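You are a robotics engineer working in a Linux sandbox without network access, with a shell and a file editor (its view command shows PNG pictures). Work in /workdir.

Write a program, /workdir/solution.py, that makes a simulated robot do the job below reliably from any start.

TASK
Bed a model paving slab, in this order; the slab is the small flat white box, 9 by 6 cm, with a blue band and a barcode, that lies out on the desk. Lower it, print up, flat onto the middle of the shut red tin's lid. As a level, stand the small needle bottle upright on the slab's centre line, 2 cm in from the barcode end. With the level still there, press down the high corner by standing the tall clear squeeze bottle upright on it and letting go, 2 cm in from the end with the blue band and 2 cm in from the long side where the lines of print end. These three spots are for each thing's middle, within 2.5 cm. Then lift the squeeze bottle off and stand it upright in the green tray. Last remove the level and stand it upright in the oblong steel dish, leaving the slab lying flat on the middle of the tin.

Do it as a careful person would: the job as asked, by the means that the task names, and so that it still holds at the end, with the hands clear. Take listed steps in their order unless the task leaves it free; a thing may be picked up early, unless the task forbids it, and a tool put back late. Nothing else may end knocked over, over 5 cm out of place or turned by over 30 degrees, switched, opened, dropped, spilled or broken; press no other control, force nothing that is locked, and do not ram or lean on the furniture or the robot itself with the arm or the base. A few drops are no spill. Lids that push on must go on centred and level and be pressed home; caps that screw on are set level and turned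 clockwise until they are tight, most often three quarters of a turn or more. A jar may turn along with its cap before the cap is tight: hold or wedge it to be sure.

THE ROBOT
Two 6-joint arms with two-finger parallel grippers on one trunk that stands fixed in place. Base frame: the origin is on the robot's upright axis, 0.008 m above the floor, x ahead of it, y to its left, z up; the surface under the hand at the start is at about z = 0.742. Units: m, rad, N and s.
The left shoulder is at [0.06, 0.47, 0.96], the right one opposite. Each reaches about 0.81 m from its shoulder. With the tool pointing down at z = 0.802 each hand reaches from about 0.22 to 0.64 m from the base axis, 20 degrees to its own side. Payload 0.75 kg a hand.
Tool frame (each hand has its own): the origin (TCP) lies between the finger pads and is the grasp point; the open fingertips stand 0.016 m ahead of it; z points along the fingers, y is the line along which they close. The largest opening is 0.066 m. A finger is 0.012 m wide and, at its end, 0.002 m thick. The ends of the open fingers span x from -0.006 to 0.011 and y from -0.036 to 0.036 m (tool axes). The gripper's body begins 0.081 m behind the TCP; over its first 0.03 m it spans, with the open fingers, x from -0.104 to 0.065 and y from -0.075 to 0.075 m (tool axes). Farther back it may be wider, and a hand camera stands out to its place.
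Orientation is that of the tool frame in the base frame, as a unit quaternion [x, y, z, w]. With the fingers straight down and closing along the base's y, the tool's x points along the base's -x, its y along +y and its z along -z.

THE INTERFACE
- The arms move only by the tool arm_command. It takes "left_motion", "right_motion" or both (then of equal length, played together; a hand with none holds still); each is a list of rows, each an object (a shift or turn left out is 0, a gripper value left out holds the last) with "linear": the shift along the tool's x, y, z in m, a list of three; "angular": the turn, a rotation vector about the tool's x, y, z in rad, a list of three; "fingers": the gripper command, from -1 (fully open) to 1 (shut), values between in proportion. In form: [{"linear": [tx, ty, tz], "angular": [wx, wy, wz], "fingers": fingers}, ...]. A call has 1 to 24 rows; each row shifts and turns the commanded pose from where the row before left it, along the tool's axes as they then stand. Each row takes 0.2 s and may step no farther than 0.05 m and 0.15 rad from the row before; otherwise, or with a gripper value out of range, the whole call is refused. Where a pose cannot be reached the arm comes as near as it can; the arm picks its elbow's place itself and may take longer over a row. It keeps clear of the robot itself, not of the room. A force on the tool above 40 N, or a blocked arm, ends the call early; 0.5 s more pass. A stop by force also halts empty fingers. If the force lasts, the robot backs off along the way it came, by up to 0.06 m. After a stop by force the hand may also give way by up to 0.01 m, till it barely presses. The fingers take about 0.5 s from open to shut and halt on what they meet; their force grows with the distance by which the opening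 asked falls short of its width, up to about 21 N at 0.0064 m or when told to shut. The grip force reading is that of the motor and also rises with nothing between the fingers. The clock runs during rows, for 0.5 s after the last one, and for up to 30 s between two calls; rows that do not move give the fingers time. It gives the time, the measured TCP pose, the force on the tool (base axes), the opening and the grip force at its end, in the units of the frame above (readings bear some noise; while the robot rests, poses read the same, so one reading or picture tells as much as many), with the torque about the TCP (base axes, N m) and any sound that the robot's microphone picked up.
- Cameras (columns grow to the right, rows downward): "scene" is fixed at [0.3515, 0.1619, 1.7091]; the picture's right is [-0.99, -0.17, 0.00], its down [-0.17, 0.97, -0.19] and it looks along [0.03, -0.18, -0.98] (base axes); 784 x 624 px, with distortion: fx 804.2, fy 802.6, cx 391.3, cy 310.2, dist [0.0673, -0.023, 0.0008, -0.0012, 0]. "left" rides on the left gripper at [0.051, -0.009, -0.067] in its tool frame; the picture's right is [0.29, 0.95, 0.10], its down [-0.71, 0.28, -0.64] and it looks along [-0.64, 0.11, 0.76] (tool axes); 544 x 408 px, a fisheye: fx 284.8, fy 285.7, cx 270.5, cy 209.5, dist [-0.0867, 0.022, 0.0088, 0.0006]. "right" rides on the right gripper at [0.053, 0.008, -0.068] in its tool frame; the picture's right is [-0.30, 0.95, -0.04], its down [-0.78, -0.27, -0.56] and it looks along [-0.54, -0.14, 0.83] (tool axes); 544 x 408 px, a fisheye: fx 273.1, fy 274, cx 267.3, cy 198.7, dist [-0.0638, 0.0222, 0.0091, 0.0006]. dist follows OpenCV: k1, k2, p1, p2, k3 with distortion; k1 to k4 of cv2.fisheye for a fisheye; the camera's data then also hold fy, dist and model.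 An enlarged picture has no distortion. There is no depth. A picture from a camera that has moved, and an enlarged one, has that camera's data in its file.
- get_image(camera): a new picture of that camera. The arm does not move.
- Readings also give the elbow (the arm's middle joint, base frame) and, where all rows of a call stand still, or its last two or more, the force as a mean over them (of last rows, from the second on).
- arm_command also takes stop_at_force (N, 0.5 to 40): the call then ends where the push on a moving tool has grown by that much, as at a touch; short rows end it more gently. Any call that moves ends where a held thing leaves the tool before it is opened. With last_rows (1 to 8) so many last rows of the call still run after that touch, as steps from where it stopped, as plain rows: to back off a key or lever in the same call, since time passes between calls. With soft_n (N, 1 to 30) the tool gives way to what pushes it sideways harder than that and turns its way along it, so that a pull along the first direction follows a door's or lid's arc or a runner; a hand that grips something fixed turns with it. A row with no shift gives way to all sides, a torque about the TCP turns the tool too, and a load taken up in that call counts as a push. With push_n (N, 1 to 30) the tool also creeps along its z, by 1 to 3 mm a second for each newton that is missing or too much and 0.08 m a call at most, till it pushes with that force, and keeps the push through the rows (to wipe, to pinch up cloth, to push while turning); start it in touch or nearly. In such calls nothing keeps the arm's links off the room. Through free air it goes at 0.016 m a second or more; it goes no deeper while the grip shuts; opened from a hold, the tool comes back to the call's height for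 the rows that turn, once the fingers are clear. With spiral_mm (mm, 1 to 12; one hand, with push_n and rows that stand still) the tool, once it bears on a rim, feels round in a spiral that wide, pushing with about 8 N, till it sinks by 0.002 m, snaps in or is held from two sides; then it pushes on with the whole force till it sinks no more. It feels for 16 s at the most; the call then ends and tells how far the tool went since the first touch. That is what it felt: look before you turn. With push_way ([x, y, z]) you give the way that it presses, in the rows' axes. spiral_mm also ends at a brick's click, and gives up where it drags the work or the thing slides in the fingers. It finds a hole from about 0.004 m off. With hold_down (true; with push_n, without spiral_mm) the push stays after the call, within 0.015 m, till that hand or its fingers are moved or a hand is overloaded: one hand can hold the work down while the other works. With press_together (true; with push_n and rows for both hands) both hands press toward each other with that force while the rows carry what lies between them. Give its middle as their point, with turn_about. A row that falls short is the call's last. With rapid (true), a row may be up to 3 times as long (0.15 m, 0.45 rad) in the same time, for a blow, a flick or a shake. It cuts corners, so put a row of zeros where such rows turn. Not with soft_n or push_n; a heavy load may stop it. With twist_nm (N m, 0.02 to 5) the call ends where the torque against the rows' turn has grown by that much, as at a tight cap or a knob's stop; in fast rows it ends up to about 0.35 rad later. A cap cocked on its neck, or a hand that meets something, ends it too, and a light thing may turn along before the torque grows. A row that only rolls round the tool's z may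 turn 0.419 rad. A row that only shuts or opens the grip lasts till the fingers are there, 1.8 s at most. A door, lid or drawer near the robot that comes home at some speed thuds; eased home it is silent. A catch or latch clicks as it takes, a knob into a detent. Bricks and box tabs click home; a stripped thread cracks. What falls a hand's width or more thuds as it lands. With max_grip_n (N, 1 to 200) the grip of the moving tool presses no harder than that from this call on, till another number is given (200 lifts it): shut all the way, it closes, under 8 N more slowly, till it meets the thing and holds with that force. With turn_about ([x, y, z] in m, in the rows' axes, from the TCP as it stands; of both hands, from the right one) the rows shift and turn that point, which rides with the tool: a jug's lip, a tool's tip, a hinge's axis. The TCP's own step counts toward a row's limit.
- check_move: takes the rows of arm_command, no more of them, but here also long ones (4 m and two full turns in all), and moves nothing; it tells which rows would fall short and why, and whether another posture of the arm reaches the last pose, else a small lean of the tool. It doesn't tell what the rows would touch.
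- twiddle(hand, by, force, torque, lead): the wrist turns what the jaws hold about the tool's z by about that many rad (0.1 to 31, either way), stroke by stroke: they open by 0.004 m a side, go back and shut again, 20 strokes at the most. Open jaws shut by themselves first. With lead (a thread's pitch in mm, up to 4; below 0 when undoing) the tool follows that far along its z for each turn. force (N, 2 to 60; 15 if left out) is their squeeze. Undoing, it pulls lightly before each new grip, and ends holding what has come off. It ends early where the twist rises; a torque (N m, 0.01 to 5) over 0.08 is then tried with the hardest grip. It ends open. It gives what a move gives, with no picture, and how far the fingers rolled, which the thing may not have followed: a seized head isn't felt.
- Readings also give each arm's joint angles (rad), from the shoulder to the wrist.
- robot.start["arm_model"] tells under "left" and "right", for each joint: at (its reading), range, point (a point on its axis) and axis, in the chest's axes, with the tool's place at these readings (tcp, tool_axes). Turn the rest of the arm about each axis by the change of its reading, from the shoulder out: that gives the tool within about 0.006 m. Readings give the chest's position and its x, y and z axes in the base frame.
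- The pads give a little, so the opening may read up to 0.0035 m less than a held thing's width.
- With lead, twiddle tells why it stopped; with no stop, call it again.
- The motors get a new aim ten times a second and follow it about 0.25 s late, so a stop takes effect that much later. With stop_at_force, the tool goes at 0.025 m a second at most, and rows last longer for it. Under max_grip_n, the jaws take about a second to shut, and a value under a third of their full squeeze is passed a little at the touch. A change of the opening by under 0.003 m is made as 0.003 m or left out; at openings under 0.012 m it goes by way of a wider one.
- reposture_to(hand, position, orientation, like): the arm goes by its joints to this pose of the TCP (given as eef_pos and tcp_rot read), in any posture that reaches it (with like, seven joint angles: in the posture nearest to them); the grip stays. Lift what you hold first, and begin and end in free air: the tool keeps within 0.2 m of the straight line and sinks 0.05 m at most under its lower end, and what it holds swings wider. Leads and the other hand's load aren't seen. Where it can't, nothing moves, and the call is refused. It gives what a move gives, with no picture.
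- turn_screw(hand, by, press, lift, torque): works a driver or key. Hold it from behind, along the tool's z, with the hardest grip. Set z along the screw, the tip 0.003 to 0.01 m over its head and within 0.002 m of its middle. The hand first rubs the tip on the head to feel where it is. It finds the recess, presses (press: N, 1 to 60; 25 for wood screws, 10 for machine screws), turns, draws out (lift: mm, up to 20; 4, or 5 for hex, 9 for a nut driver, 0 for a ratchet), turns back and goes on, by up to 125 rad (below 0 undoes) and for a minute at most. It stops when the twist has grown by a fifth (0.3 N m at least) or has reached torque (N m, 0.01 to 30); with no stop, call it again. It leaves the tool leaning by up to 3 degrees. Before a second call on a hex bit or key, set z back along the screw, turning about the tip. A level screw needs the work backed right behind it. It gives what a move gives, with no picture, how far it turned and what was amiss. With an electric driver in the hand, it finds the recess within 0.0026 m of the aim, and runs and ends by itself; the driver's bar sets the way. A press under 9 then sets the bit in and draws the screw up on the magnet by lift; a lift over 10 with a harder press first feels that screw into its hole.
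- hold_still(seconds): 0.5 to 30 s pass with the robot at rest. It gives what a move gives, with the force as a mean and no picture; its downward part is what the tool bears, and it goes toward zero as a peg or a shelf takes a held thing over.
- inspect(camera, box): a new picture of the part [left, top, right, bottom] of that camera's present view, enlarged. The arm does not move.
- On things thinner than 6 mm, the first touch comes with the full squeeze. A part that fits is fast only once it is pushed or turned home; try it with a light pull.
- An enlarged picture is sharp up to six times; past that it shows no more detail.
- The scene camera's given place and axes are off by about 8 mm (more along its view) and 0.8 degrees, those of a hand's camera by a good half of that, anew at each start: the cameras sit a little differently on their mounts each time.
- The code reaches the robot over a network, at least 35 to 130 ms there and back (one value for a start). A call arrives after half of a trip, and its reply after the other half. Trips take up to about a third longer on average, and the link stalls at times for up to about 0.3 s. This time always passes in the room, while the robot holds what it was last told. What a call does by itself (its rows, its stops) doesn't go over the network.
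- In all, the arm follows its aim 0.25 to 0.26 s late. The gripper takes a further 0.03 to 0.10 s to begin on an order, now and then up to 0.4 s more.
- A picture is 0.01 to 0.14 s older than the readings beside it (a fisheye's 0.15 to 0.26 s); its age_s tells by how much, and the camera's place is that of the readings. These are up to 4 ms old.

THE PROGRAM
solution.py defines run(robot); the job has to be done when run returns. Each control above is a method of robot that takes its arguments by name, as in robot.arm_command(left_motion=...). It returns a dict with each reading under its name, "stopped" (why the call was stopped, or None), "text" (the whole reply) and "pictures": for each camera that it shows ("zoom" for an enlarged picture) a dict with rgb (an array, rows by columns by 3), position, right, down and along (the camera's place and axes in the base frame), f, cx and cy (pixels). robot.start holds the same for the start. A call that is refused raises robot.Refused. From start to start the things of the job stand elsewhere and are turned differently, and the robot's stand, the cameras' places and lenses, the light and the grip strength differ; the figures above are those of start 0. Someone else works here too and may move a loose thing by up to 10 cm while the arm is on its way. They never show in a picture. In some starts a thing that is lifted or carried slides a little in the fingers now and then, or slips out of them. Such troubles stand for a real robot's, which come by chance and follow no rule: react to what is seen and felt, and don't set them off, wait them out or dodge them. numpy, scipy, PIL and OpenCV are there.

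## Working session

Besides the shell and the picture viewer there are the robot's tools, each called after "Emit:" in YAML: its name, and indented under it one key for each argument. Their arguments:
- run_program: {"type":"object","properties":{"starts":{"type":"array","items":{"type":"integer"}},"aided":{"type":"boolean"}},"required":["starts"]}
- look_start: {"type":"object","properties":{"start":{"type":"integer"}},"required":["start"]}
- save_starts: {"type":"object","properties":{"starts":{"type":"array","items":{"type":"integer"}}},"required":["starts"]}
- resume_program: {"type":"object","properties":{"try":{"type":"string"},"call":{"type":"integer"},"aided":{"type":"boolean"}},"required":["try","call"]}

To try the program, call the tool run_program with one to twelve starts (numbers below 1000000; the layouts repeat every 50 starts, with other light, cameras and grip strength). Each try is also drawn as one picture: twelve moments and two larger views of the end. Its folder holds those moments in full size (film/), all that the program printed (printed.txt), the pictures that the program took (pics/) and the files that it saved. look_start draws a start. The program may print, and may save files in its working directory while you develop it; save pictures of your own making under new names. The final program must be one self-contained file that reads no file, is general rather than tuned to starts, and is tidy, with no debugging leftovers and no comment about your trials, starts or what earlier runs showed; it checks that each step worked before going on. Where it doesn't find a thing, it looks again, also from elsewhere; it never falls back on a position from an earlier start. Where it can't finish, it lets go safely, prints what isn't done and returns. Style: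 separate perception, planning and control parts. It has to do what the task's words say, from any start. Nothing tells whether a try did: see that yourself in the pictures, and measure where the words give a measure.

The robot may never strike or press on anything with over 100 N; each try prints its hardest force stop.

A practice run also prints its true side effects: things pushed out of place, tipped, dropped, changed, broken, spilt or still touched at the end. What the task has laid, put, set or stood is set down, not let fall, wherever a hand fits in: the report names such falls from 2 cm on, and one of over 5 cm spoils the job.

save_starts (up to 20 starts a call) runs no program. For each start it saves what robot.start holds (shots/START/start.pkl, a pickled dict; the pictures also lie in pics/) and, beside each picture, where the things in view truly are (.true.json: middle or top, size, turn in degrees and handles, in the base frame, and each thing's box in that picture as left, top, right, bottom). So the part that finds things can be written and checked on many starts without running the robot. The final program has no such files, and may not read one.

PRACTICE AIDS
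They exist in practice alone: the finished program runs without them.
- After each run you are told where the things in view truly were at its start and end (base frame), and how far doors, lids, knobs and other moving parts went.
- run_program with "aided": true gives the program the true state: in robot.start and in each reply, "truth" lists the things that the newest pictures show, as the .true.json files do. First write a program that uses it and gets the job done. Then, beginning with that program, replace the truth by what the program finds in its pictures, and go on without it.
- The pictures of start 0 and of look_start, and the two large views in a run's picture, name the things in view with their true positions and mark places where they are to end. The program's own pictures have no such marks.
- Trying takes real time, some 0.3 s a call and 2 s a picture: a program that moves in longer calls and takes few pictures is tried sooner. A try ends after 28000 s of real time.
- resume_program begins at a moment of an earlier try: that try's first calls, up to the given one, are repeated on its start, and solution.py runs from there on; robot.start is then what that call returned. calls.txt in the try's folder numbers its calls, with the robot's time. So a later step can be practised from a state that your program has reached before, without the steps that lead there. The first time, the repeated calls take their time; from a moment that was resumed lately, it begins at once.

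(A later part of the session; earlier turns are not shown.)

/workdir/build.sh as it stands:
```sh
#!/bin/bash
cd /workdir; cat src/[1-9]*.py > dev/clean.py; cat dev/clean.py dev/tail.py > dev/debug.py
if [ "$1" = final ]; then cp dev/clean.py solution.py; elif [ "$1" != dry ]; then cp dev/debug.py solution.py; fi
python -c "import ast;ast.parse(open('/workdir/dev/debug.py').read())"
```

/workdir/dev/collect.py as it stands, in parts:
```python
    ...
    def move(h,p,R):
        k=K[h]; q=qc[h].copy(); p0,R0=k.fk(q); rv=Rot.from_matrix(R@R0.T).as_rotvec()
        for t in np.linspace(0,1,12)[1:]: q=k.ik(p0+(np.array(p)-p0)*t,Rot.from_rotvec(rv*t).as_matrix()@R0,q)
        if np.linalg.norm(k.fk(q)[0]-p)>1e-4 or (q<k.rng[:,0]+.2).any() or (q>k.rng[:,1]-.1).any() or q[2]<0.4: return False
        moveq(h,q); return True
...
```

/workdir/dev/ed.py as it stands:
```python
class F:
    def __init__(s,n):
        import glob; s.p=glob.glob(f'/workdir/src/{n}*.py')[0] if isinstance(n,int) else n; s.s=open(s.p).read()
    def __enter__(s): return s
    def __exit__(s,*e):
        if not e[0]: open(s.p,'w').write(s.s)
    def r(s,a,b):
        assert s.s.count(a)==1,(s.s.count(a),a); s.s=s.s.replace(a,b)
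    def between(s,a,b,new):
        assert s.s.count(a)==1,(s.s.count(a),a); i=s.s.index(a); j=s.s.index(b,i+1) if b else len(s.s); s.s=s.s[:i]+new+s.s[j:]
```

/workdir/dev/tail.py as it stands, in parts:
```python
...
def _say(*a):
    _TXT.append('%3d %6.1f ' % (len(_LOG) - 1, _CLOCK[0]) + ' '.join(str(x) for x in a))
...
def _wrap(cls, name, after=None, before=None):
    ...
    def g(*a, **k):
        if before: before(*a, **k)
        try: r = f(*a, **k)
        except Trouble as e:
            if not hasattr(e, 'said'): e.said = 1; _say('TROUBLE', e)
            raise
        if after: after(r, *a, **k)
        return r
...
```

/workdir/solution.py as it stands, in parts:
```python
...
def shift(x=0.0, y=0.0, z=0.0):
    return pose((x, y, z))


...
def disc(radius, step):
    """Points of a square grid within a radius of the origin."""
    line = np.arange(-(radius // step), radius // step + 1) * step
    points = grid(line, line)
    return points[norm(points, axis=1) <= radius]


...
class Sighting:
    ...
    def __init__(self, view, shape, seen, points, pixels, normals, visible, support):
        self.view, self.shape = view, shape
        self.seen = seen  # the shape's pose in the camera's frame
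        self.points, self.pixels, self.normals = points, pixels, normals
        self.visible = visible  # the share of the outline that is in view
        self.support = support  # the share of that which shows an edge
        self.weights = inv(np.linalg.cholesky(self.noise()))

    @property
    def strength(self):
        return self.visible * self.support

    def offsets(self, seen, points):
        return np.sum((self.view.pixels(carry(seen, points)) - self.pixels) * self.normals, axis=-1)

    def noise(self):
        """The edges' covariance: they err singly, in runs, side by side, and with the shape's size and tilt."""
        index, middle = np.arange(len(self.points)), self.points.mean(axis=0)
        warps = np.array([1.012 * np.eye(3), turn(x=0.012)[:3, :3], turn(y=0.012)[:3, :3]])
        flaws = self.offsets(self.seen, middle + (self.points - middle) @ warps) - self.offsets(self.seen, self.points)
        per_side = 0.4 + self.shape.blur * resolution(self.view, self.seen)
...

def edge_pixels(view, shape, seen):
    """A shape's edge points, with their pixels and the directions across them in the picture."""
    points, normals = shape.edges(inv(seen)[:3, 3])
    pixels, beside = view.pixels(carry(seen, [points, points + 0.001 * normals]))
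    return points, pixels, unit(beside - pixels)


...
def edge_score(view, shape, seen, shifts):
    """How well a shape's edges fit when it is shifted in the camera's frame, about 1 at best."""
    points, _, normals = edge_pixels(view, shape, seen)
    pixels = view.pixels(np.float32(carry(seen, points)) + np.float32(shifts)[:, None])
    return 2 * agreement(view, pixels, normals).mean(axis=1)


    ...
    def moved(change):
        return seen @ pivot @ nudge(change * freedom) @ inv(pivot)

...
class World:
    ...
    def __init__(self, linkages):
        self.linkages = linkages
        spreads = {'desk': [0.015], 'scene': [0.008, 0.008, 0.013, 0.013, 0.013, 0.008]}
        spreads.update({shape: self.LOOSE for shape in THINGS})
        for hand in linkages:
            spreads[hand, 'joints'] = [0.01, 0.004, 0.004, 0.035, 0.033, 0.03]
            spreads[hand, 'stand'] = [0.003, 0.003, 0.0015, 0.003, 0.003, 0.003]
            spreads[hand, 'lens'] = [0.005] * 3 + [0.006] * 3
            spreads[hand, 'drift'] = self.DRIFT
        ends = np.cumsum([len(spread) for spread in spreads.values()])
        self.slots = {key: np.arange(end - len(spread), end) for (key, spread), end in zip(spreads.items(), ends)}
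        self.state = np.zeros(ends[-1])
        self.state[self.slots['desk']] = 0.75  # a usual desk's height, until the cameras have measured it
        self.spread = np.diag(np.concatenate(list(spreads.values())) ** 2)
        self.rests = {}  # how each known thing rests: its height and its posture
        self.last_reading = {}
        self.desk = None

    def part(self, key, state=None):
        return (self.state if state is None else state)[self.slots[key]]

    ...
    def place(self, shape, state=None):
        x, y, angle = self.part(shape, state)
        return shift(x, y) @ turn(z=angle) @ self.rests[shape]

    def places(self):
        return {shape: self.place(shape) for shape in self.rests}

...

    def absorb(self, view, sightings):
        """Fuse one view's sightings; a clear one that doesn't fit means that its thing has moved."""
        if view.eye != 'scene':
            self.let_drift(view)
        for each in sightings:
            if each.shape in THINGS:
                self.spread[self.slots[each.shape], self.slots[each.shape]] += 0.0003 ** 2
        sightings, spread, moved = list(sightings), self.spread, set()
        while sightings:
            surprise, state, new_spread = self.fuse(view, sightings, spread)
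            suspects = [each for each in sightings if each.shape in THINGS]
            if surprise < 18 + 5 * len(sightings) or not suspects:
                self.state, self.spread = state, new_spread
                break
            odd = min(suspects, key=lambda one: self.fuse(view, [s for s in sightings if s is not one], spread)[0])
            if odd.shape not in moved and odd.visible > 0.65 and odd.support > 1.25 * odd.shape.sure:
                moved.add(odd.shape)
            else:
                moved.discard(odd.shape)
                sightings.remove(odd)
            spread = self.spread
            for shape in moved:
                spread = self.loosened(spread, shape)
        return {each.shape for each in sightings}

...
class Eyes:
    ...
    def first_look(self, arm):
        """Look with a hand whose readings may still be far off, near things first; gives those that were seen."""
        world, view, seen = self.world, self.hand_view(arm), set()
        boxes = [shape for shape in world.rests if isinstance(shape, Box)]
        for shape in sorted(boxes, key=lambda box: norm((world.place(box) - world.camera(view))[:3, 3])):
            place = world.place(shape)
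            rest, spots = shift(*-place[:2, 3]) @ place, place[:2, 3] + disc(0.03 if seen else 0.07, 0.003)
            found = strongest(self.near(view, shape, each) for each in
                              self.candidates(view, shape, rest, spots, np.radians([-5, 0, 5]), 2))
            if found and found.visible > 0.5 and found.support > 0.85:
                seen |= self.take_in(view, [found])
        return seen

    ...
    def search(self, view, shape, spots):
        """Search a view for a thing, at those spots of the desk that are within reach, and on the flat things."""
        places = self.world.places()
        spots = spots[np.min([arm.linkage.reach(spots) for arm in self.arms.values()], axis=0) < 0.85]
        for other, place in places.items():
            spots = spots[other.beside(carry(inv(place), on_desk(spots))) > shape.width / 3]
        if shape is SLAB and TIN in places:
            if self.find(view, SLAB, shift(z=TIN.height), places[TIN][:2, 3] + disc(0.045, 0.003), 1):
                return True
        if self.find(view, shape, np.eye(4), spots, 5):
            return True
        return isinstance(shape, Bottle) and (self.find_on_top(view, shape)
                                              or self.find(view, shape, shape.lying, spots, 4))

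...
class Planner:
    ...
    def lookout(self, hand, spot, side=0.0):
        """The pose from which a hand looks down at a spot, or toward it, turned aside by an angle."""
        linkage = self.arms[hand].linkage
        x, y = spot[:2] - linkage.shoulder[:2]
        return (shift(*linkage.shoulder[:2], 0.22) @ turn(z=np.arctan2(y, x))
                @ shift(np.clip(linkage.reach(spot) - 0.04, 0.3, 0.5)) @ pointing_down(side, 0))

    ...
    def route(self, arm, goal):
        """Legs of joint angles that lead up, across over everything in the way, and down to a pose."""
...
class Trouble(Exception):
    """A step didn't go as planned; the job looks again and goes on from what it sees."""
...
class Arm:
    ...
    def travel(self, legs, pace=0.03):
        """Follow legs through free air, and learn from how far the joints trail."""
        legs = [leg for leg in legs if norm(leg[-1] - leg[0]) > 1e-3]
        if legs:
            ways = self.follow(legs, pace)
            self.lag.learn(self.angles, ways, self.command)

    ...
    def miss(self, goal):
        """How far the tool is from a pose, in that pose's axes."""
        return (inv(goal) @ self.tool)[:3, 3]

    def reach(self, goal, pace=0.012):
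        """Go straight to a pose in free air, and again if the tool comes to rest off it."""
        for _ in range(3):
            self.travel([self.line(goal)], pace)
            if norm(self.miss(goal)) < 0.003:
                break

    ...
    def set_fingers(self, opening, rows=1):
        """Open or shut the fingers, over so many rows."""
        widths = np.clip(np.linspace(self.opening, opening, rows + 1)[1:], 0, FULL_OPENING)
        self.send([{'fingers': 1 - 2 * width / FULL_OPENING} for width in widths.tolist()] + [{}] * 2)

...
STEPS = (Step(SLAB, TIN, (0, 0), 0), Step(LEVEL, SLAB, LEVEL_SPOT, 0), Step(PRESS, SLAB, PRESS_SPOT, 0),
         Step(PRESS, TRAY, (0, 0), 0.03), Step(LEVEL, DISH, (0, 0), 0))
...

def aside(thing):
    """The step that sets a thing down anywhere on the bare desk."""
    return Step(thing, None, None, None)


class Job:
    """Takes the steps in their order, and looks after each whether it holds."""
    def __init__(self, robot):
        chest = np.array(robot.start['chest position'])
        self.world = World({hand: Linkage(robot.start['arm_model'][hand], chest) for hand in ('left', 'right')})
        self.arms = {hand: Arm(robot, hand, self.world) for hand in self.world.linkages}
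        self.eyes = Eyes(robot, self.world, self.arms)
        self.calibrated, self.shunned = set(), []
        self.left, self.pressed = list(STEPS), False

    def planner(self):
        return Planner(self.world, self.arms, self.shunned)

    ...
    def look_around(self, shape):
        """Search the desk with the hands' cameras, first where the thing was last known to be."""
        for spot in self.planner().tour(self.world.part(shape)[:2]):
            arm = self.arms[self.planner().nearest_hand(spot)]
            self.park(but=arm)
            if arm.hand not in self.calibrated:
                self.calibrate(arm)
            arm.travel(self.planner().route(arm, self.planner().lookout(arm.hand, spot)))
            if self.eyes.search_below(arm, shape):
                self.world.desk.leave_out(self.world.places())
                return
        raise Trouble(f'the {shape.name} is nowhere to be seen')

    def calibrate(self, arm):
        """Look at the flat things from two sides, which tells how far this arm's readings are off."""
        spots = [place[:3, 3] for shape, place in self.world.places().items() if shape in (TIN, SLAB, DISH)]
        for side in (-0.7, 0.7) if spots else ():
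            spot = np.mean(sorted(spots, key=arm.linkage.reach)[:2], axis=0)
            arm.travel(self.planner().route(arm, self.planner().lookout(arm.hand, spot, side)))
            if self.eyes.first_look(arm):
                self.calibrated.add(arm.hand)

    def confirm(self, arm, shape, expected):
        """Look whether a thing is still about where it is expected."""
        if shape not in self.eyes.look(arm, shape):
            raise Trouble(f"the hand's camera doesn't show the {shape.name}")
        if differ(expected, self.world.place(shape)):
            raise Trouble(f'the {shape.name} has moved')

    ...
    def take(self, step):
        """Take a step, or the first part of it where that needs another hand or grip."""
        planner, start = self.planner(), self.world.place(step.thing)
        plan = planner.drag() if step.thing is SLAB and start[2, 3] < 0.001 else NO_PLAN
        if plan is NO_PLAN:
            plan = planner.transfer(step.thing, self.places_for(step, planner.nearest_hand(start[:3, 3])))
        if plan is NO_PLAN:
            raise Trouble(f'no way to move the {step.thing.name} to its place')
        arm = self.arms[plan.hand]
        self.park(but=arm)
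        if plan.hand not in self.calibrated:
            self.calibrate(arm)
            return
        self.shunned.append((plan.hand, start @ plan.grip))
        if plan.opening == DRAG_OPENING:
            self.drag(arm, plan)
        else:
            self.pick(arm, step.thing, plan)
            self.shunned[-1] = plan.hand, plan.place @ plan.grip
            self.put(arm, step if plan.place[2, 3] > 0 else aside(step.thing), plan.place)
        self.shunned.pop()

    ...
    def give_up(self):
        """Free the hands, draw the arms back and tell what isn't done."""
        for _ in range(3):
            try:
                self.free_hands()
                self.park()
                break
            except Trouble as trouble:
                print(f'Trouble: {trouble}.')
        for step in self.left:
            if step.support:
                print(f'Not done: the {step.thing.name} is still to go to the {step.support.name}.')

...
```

```bash
cd /workdir; PYTHONPATH=dev python - <<'E'
from ed import F
with F(2) as f:
    f.r("[0.01, 0.004, 0.004, 0.035, 0.033, 0.03]","[0.015, 0.006, 0.006, 0.05, 0.05, 0.06]")
    f.r('''    def absorb(self, view, sightings):
        """Fuse one view's sightings; a clear one that doesn't fit means that its thing has moved."""''','''    def absorb(self, view, sightings):
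        """Fuse one view's sightings; from a trusted camera, a clear one that doesn't fit means a move."""''')
    f.r('''            if odd.shape not in moved and odd.visible > 0.65 and odd.support > 1.25 * odd.shape.sure:
''','''            if odd.shape not in moved and odd.clear and view.eye in self.trusted:
''')
    f.r('''    def offsets(self, seen, points):''','''    @property
    def clear(self):
        return self.visible > 0.6 and self.support > 1.22 * self.shape.sure

    def offsets(self, seen, points):''')
    f.r('''        self.last_reading = {}
''','''        self.last_reading = {}
        self.trusted = {'scene'}  # the cameras whose errors are known well enough to work by
''')
    f.r('''    points, _, normals = edge_pixels(view, shape, seen)
    pixels = view''','''    points, _, normals = edge_pixels(view, shape, seen)
    if not len(points):
        return np.zeros(len(shifts))
    pixels = view''')
    f.r('''def edge_pixels(view, shape, seen):''','''def edge_pixels(view, shape, seen):''')
with F(3) as f:
    f.r("disc(0.03 if seen else 0.07, 0.003)","disc(0.03 if seen else 0.08, 0.003)")
    f.r("np.radians([-5, 0, 5]), 2))","np.radians(np.arange(-10, 11, 5)), 2))")
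    f.r("if found and found.visible > 0.5 and found.support > 0.85:","if found and found.clear:")
    f.r('''        for other, place in places.items():
            spots = spots[''','''        for other, place in places.items():
            if place[2, 3] < 0.0005:
                spots = spots[''')
with F(5) as f:
    f.r("            if norm(self.miss(goal)) < 0.003:","            if norm(self.miss(goal) / [0.003, 0.002, 0.003]) < 1:")
with F(6) as f:
    f.r("        self.calibrated, self.shunned = set(), []\n        self.left, self.pressed = list(STEPS), False","        self.left, self.pressed, self.shunned = list(STEPS), False, []")
    f.r("            if arm.hand not in self.calibrated:","            if arm.hand not in self.world.trusted:")
    f.r("        if plan.hand not in self.calibrated:","        if plan.hand not in self.world.trusted:")
    f.between('''        for side in (-0.7, 0.7) if spots''','''    def confirm''','''        seen = []
        for side in (-0.7, 0.7, 0) if spots else ():
            spot = np.mean(sorted(spots, key=arm.linkage.reach)[:2 if side else 1], axis=0)
            arm.travel(self.planner().route(arm, self.planner().lookout(arm.hand, spot, side)))
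            seen += self.eyes.first_look(arm)
            if side > 0 and len(seen) > 2:
                break
        if seen:
            self.world.trusted.add(arm.hand)

''')
    f.r('''            except Trouble as trouble:
                print(f'Trouble: {trouble}.')
                troubles''','''            except SETBACKS as trouble:
                print(f'Trouble: {trouble}.')
                troubles''')
    f.r('''            except Trouble as trouble:
                print(f'Trouble: {trouble}.')
        for step''','''            except SETBACKS as trouble:
                print(f'Trouble: {trouble}.')
        for step''')
    f.r('''

def aside(''','''SETBACKS = (Trouble, ValueError, cv2.error)  # a fit that breaks down on an odd picture counts as a trouble too


def aside(''')
with F('dev/tail.py') as f:
    f.r('''        except Trouble as e:
            if not hasattr(e, 'said'): e.said = 1; _say('TROUBLE', e)''','''        except SETBACKS as e:
            if not hasattr(e, 'said'): e.said = 1; _say('TROUBLE', e if isinstance(e, Trouble) else traceback.format_exc())''')
    f.r("_V = []\n","_wrap(Job, 'work', lambda r, j: _say('JOINTS', *[np.int32(1e3 * j.world.part((h, 'joints'))).tolist() for h in j.arms]))\n_V = []\n")
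E
cat > dev/hook_drop.py <<'E'
_hv, _DROPPED = Job.hover, set()
def _hover(j, arm, place):
    if arm.load in DROP and arm.load not in _DROPPED:
        _DROPPED.add(arm.load)
        up, across, down = j.planner().route(arm, shift(z=0.035) @ place @ inv(arm.held))
        arm.travel([up, across[:SHARE]], 0.025)
        arm.set_fingers(arm.opening + 0.004); arm.set_fingers(0)
        raise Trouble('test drop')
    _hv(j, arm, place)
Job.hover = _hover
E
./build.sh; cat dev/hook_drop.py >> solution.py; echo "DROP, SHARE = (LEVEL, PRESS), 12" >> solution.py; echo "REPEATS = 2" >> solution.py; sed -i "s/raise Trouble('test drop')/raise Trouble('test drop ' + arm.load.name)/" solution.py dev/hook_drop.py
```

```text
(no output)
```

Emit:
run_program:
  starts: [30,31,32,34]
  aided: true

```text
start 30: the program ran to its end; ended at 430 s after 194 calls; force stops 0; side effects: none; picture: runs/017_start30/film.png
truly, at the start (base frame, m): boxed charge port middle [0.45, -0.089, 0.761], turned 99.0 degrees; red battery tin middle [0.418, 0.045, 0.771], turned -51.0 degrees; needle bottle middle [0.479, -0.169, 0.777], turned 91.0 degrees; squeeze bottle middle [0.495, 0.159, 0.796], turned 18.0 degrees; green ready tray top [0.633, 0.208, 0.755], turned 81.0 degrees; steel parts dish top [0.381, -0.184, 0.755], turned 75.0 degrees; nozzle cap middle [0.495, 0.159, 0.849], turned 18.0 degrees; battery tin lid middle [0.416, 0.044, 0.79], turned to -0.0 degrees (shut 0.0, open 100.0); steel parts dish middle [0.381, -0.184, 0.759], turned 75.0 degrees; needle cap middle [0.485, -0.145, 0.812], turned 91.0 degrees; black desk speaker middle [0.631, 0.029, 0.806], turned 116.0 degrees; black flex cable middle [0.612, -0.141, 0.769], turned 98.0 degrees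; small parts bag middle [0.616, -0.14, 0.768], its own corners [[0.634, -0.183, 0.768], [0.645, -0.103, 0.768], [0.597, -0.097, 0.768], [0.587, -0.176, 0.768]], 100% lying open; green ready tray middle [0.633, 0.208, 0.763], turned 81.0 degrees; large box lid middle [0.653, -0.342, 0.829], turned to 103.9 degrees (shut 0.0, open 104.0); tablet screen middle [0.663, -0.163, 0.765], turned 86.0 degrees
truly, at the end (base frame, m): boxed charge port middle [0.418, 0.05, 0.799], turned 99.0 degrees; red battery tin middle [0.418, 0.045, 0.771], turned -51.0 degrees; needle bottle middle [0.462, 0.038, 0.831], turned 149.0 degrees; squeeze bottle middle [0.383, 0.181, 0.796], turned 97.0 degrees; green ready tray top [0.641, 0.211, 0.755], turned 82.0 degrees; steel parts dish top [0.381, -0.184, 0.755], turned 75.0 degrees; nozzle cap middle [0.383, 0.181, 0.849], turned 97.0 degrees
truly, parts that move: battery tin lid turns from 0 (shut) to 100 (open) degrees: -0 at the start, -0 to -0 on the way, -0 at the end; large box lid turns from 0 (shut) to 104 (open) degrees: 103.9 at the start, 103.9 to 103.9 on the way, 103.9 at the end
Trouble: the hand's camera doesn't show the slab.
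Trouble: test drop needle bottle.
Trouble: test drop squeeze bottle.
Trouble: the hand's camera doesn't show the slab.
Not done: the squeeze bottle is still to go to the slab.
Not done: the squeeze bottle is still to go to the green tray.
Not done: the needle bottle is still to go to the steel dish.
calls 195 clock 429.5 cpu 71

start 31: the program ran to its end; ended at 16 s after 7 calls; force stops 4, the hardest at 40 N; side effects: none; picture: runs/017_start31/film.png
truly, at the start (base frame, m): boxed charge port middle [0.546, 0.697, 0.767], turned 131.0 degrees; red battery tin middle [0.439, 0.766, 0.777], turned -61.0 degrees; needle bottle middle [0.65, 0.558, 0.783], turned 139.0 degrees; squeeze bottle middle [0.293, 0.918, 0.802], turned -67.0 degrees; green ready tray top [0.442, 1.038, 0.761], turned 134.0 degrees; steel parts dish top [0.498, 0.593, 0.76], turned 140.0 degrees; steel parts dish middle [0.498, 0.593, 0.765], turned 140.0 degrees; needle cap middle [0.635, 0.579, 0.818], turned 139.0 degrees
truly, at the end (base frame, m): boxed charge port middle [0.546, 0.697, 0.767], turned 131.0 degrees; red battery tin middle [0.439, 0.766, 0.777], turned -61.0 degrees; needle bottle middle [0.65, 0.558, 0.783], turned 139.0 degrees; squeeze bottle middle [0.293, 0.918, 0.802], turned -67.0 degrees; green ready tray top [0.442, 1.038, 0.761], turned 134.0 degrees; steel parts dish top [0.498, 0.593, 0.76], turned 140.0 degrees
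Trouble: the right arm stopped (stopped in row 3 (right hand): the force on the tool passed its limit at 40 N (the readings are from after the stop); the commanded pose is now the measured one).
Trouble: the right arm stopped (stopped in row 4 (right hand): the force on the tool passed its limit at 40 N (the readings are from after the stop); the commanded pose is now the measured one).
Trouble: the right arm stopped (stopped in row 3 (right hand): the force on the tool passed its limit at 40 N (the readings are from after the stop); the commanded pose is now the measured one).
Trouble: the right arm stopped (stopped in row 4 (right hand): the force on the tool passed its limit at 40 N (the readings are from after the stop); the commanded pose is now the measured one).
Not done: the slab is still to go to the red tin.
Not done: the needle bottle is still to go to the slab.
Not done: the squeeze bottle is still to go to the slab.
Not done: the squeeze bottle is still to go to the green tray.
Not done: the needle bottle is still to go to the steel dish.
calls 8 clock 16.2 cpu 0

start 32: the program ran to its end; ended at 526 s after 242 calls; force stops 0; side effects: none; picture: runs/017_start32/film.png
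truly, at the start (base frame, m): boxed charge port middle [0.45, -0.055, 0.754], turned 98.0 degrees; red battery tin middle [0.441, 0.093, 0.764], turned 51.0 degrees; needle bottle middle [0.402, -0.245, 0.77], turned 86.0 degrees; squeeze bottle middle [0.444, 0.211, 0.789], turned -145.0 degrees; green ready tray top [0.626, 0.243, 0.748], turned 84.0 degrees; steel parts dish top [0.366, -0.141, 0.748], turned 84.0 degrees; nozzle cap middle [0.444, 0.211, 0.842], turned -145.0 degrees; needle cap middle [0.409, -0.221, 0.805], turned 86.0 degrees; battery tin lid middle [0.442, 0.092, 0.783], turned to -0.0 degrees (shut 0.0, open 100.0); steel parts dish middle [0.366, -0.141, 0.752], turned 84.0 degrees; green ready tray middle [0.626, 0.243, 0.756], turned 84.0 degrees; black desk speaker middle [0.634, 0.076, 0.78], turned 78.0 degrees; large box lid middle [0.637, -0.298, 0.822], turned to 103.9 degrees (shut 0.0, open 104.0); black flex cable middle [0.601, -0.096, 0.762], turned 97.0 degrees; small parts bag middle [0.604, -0.095, 0.761], its own corners [[0.622, -0.138, 0.761], [0.634, -0.059, 0.761], [0.587, -0.051, 0.761], [0.575, -0.13, 0.761]], 100% lying open; screen warming plate middle [0.669, 0.444, 0.778], turned 85.0 degrees
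truly, at the end (base frame, m): boxed charge port middle [0.442, 0.098, 0.792], turned 113.0 degrees; red battery tin middle [0.441, 0.093, 0.764], turned 51.0 degrees; needle bottle middle [0.389, -0.157, 0.772], turned 159.0 degrees; squeeze bottle middle [0.629, 0.241, 0.791], turned 167.0 degrees; green ready tray top [0.626, 0.243, 0.748], turned 84.0 degrees; steel parts dish top [0.366, -0.141, 0.748], turned 84.0 degrees; needle cap middle [0.369, -0.143, 0.807], turned 159.0 degrees
truly, parts that move: battery tin lid turns from 0 (shut) to 100 (open) degrees: -0 at the start, -0 to -0 on the way, -0 at the end; large box lid turns from 0 (shut) to 104 (open) degrees: 103.9 at the start, 103.9 to 103.9 on the way, 103.9 at the end; small box lid turns from 0 (shut) to 104 (open) degrees: 103.9 at the start, 103.9 to 103.9 on the way, 103.9 at the end
Trouble: test drop needle bottle.
Trouble: test drop squeeze bottle.
Done.
calls 243 clock 525.0 cpu 96

start 34: the program ran to its end; ended at 347 s after 187 calls; force stops 0; side effects: needle bottle tipped; picture: runs/017_start34/film.png
truly, at the start (base frame, m): boxed charge port middle [0.509, -0.024, 0.761], turned 72.0 degrees; red battery tin middle [0.401, 0.08, 0.771], turned 99.0 degrees; needle bottle middle [0.429, -0.248, 0.777], turned 81.0 degrees; squeeze bottle middle [0.358, 0.21, 0.796], turned -127.0 degrees; green ready tray top [0.614, 0.281, 0.755], turned 86.0 degrees; steel parts dish top [0.362, -0.112, 0.755], turned 106.0 degrees; nozzle cap middle [0.358, 0.21, 0.849], turned -127.0 degrees; battery tin lid middle [0.404, 0.08, 0.79], turned to -0.0 degrees (shut 0.0, open 100.0); black desk speaker middle [0.631, 0.114, 0.785], turned 135.0 degrees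; green ready tray middle [0.614, 0.281, 0.763], turned 86.0 degrees; steel parts dish middle [0.362, -0.112, 0.759], turned 106.0 degrees; needle cap middle [0.439, -0.225, 0.812], turned 81.0 degrees; black flex cable middle [0.613, -0.057, 0.77], turned 101.0 degrees; small parts bag middle [0.616, -0.056, 0.769], its own corners [[0.637, -0.098, 0.768], [0.644, -0.018, 0.768], [0.596, -0.014, 0.768], [0.589, -0.094, 0.768]], 100% lying open; glass solvent dish middle [0.745, 0.173, 0.765], turned 99.0 degrees; tablet screen middle [0.664, -0.077, 0.766], turned 89.0 degrees
truly, at the end (base frame, m): boxed charge port middle [0.403, 0.08, 0.799], turned 71.0 degrees; red battery tin middle [0.402, 0.08, 0.771], turned 99.0 degrees; needle bottle middle [0.475, -0.013, 0.759], turned -108.0 degrees; squeeze bottle middle [0.358, 0.21, 0.796], turned -127.0 degrees; green ready tray top [0.614, 0.281, 0.755], turned 86.0 degrees; steel parts dish top [0.362, -0.112, 0.755], turned 106.0 degrees; nozzle cap middle [0.358, 0.21, 0.849], turned -127.0 degrees
truly, parts that move: battery tin lid turns from 0 (shut) to 100 (open) degrees: -0 at the start, -0 to -0 on the way, -0 at the end; large box lid turns from 0 (shut) to 104 (open) degrees: 103.9 at the start, 103.9 to 103.9 on the way, 103.9 at the end; small box lid turns from 0 (shut) to 104 (open) degrees: 103.9 at the start, 103.9 to 103.9 on the way, 103.9 at the end
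Trouble: test drop needle bottle.
Trouble: the fingers don't get down beside the needle bottle.
Trouble: the fingers don't get down beside the needle bottle.
Not done: the needle bottle is still to go to the slab.
Not done: the squeeze bottle is still to go to the slab.
Not done: the squeeze bottle is still to go to the green tray.
Not done: the needle bottle is still to go to the steel dish.
calls 188 clock 347.4 cpu 112
```

```bash
cd /workdir && ls && ls runs && cat build.sh && wc -l src/* && cat dev/tr && ls dev
```

```text
build.sh
dev
pics
runs
shots
solution.py
src
start0
view
003_start0
004_start0
005_start0
005_start1
005_start13
005_start7
006_start0
006_start3
006_start7
006_start8
007_start27
008_start0
008_start3
008_start37
008_start8
009_start3
009_start8
010_start0
010_start1
010_start13
010_start2
010_start37
010_start4
010_start5
010_start6
011_start13
011_start2
011_start37
011_start4
011_start5
011_start7
011_start8
011_start9
012_start10
012_start13
012_start2
012_start37
012_start4
012_start7
012_start8
012_start9
013_start11
013_start12
013_start14
013_start15
013_start16
013_start17
013_start18
013_start19
013_start20
013_start21
014_start16
015_start16
015_start18
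015_start22
016_start16
016_start22
016_start23
016_start24
016_start25
016_start26
016_start27
016_start28
016_start29
016_start30
017_start30
017_start31
017_start32
017_start34
#!/bin/bash
cd /workdir; cat src/[1-9]*.py > dev/clean.py; cat dev/clean.py dev/tail.py > dev/debug.py
if [ "$1" = final ]; then cp dev/clean.py solution.py; elif [ "$1" != dry ]; then cp dev/debug.py solution.py; fi
python -c "import ast;ast.parse(open('/workdir/dev/debug.py').read())"
  316 src/1_shapes.py
  472 src/2_vision.py
  184 src/3_eyes.py
  238 src/4_plan.py
  171 src/5_control.py
  291 src/6_job.py
 1672 total
#!/bin/bash
# tr run start from to [pattern-to-drop]
awk -v a=$3 -v b=$4 '$1>=a && $1<=b' /workdir/runs/$(printf %03d $1)_start$2/trace.txt | grep -v "${5:-zzzz}" | sed -E 's/^ *([0-9]+) +[0-9.]+ +/\1 /; s/, /,/g' | cut -c1-150
clean.py
collect.py
common.py
data.py
debug.py
ed.py
exp_ba.py
exp_edges.py
exp_finger.py
exp_kin.py
fit_LEVEL.pkl
fit_PRESS.pkl
geo.py
hook_drag.py
hook_drop.py
replay.py
show.py
t_b.py
t_bfit.py
t_box.py
t_cand.py
t_cand2.py
t_e.py
t_ekf.py
t_feel.py
t_h.py
t_held.py
t_kin.py
t_lag.py
t_lag2.py
t_lag3.py
t_lag4.py
t_move.py
t_plan.py
t_prof.py
t_scene.py
t_sheen.py
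t_sup.py
t_tin.py
t_z.py
tail.py
tile.py
tr
truecam.py
truestart.pkl
truestart.py
zooms.pkl
```

```bash
cd /workdir && cat src/5_control.py
```

```text
# =============================================================================
# Control
# =============================================================================

class Trouble(Exception):
    """A step didn't go as planned; the job looks again and goes on from what it sees."""


class Lag:
    """By how much each soft joint's command must lead it, against friction and the arm's weight."""
    FRICTION = np.array([0.0027, 0.0195, 0.0085, 0.002, 0.004, 0.0033])
    SAG = np.array([0, -0.055, 0, 0, 0, 0])  # for each metre that the wrist reaches out
    AT_START = np.array([0, -0.016, 0, 0, 0, 0])

    def __init__(self, linkage):
        self.linkage, self.friction, self.bias = linkage, self.FRICTION, np.zeros(6)

    def lead(self, angles, ways):
        """The lead for joints that turn these ways (1, -1 or 0 each)."""
        out = self.linkage.upper * np.sin(angles[1]) + self.linkage.fore * np.sin(angles[1] + angles[2])
        return self.bias + out * self.SAG + ways * self.friction

    def learn(self, angles, ways, command):
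        error = np.clip(command - angles - self.lead(angles, ways), -0.02, 0.02) * np.abs(ways)
        self.bias = self.bias + 0.2 * error
        self.friction = np.clip(self.friction + 0.08 * error * ways, 0.6 * self.FRICTION, 1.6 * self.FRICTION)


class Arm:
    """One arm and its gripper, driven through the joints' friction by their readings."""
    GRIP_FORCE = 12

    def __init__(self, robot, hand, world):
        self.robot, self.hand, self.world = robot, hand, world
        self.linkage = world.linkages[hand]
        self.lag = Lag(self.linkage)
        self.parking = np.array([-1.9 * np.sign(self.linkage.shoulder[1]), -0.25, 2.05, 0, 1.34, 0])
        self.read(robot.start)
        self.command = self.angles + Lag.AT_START
        self.lens = inv(self.reading) @ View(robot.start['pictures'][hand], hand).told
        self.load = self.held = None  # what is in the fingers, and its pose in the tool frame

    @property
    def tool(self):
        return self.world.tool(self.hand, self.angles)

    def read(self, reply):
        rotation = Rotation.from_quat(reply[f'{self.hand}_tcp_rot']).as_matrix()
        self.reading = pose(reply[f'{self.hand}_eef_pos'], rotation)
        self.angles = self.linkage.angles(self.reading)
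        self.opening = reply[f'{self.hand}_gripper_width']

    def send(self, rows):
        """Play rows; where they don't run to their end, the command starts again from where the arm is."""
        for part in np.array_split(rows, -(-len(rows) // 24)):
            before = self.angles
            try:
                reply = self.robot.arm_command(**{f'{self.hand}_motion': list(part)}, max_grip_n=self.GRIP_FORCE)
            except self.robot.Refused as refusal:
                self.command = before + self.lag.lead(before, 0)
                raise Trouble(f'the {self.hand} arm refused a move ({refusal})')
            self.read(reply)
            if reply['stopped']:
                self.command = self.angles
                raise Trouble(f"the {self.hand} arm stopped ({reply['stopped']})")
            if 'out of reach' in reply['text']:
                self.command = self.angles + self.lag.lead(self.angles, np.sign(self.angles - before))
                raise Trouble(f'the {self.hand} arm fell short')

    def step(self, before, after):
        """The tool's shift and rotation vector from one set of angles to another."""
        change = inv(self.linkage.tool(before)) @ self.linkage.tool(after)
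        return change[:3, 3], rotation_vector(change)

    def rows_to(self, command):
        """The rows that bring the command to these angles."""
        linear, angular = self.step(self.command, command)
        if norm(linear) > 0.048 or norm(angular) > 0.145:
            return self.rows_to((self.command + command) / 2) + self.rows_to(command)
        self.command = command
        return [{'linear': linear.tolist(), 'angular': angular.tolist()}]

    def paced(self, leg, pace):
        """A leg cut into rows of pace metres at most, easing in and out."""
        marks = [0.0]
        for before, after in zip(leg, leg[1:]):
            linear, angular = self.step(before, after)
            bend = abs(after[2] - before[2]) / min(after[2], 1.2)  # friction reads as a large force on a straight arm
            marks.append(marks[-1] + max(norm(linear), norm(angular) / 4, bend / 3) / pace)
        rows = np.arange(int(marks[-1] + min(3.0, 4 * np.sqrt(marks[-1]))) + 1)
        speeds = np.minimum(np.minimum(rows, rows[::-1]) + 1, 4)
        reached = np.cumsum(speeds) / speeds.sum() * marks[-1]
        return np.transpose([np.interp(reached, marks, joint) for joint in np.transpose(leg)])

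    def follow(self, legs, pace):
        """Lead the joints along legs of angles and let them come to rest; gives the ways they last turned."""
        before, rows, ways, run = self.angles, [], np.zeros(6), np.zeros(6)
        for leg in legs:
            for angles in self.paced([before, *leg[1:]], pace):
                new_ways = np.sign(angles - before) * (np.abs(angles - before) > 1e-4)
                if not rows:  # take up the friction first, so that all joints set off together
                    rows += self.rows_to(before + self.lag.lead(before, new_ways))
                run = np.where(new_ways == ways, run, 0) + np.abs(angles - before)
                before, ways = angles, new_ways
                rows += self.rows_to(angles + self.lag.lead(angles, ways))
        self.send(rows + [{}] * 2)
        return ways * (run > 0.008)

    def travel(self, legs, pace=0.03):
        """Follow legs through free air, and learn from how far the joints trail."""
        legs = [leg for leg in legs if norm(leg[-1] - leg[0]) > 1e-3]
        if legs:
            ways = self.follow(legs, pace)
            self.lag.learn(self.angles, ways, self.command)

    def angles_for(self, tool):
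        """The angles for a pose, with the fingers tipped outward if it is out of reach otherwise."""
        angles = self.world.angles(self.hand, tool)
        tip = turn(0.01 * np.sin(angles[0]), -0.01 * np.cos(angles[0]))
        for _ in range(120):
            if angles[2] > Linkage.LOW[2] - 0.05:
                break
            tool = pose(tool[:3, 3], (tip @ tool)[:3, :3])
            angles = self.world.angles(self.hand, tool)
        return np.clip(angles, Linkage.LOW - 0.05, Linkage.HIGH + 0.05)

    def line(self, goal, start=None):
        """The leg that takes the tool straight to a pose."""
        start = self.tool if start is None else start
        change = inv(start) @ goal
        change = np.r_[change[:3, 3], rotation_vector(change)]
        return [self.angles_for(start @ nudge(share * change)) for share in np.linspace(0, 1, 8)]

    def miss(self, goal):
        """How far the tool is from a pose, in that pose's axes."""
        return (inv(goal) @ self.tool)[:3, 3]

    def reach(self, goal, pace=0.012):
        """Go straight to a pose in free air, and again if the tool comes to rest off it."""
        for _ in range(3):
            self.travel([self.line(goal)], pace)
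            if norm(self.miss(goal) / [0.003, 0.002, 0.003]) < 1:
                break

    def feel_down(self, goal):
        """Sink to a pose and a little below, until the joints trail because something bears the load."""
        for depth in (0.004, 0.007, 0.010, 0.013):
            aim = shift(z=-depth) @ goal
            self.follow([self.line(aim)], 0.004)
            if self.tool[2, 3] - aim[2, 3] > min(0.004, 0.008 * self.linkage.reach(goal[:3, 3])):
                break
        self.relax()

    def relax(self):
        """Take the lead off the joints, so that the hand stays put when its load changes."""
        self.send(self.rows_to(self.angles + self.lag.lead(self.angles, 0)))

    def set_fingers(self, opening, rows=1):
        """Open or shut the fingers, over so many rows."""
        widths = np.clip(np.linspace(self.opening, opening, rows + 1)[1:], 0, FULL_OPENING)
        self.send([{'fingers': 1 - 2 * width / FULL_OPENING} for width in widths.tolist()] + [{}] * 2)

    @property
    def parked(self):
        return np.abs(self.angles - self.parking).max() < 0.1

    def park(self):
        """Lift the hand and fold the arm beside the trunk, out of the scene camera's way."""
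        if not self.parked:
            self.travel([[self.angles, np.r_[self.angles[0], self.parking[1:]], self.parking]], 0.035)
```

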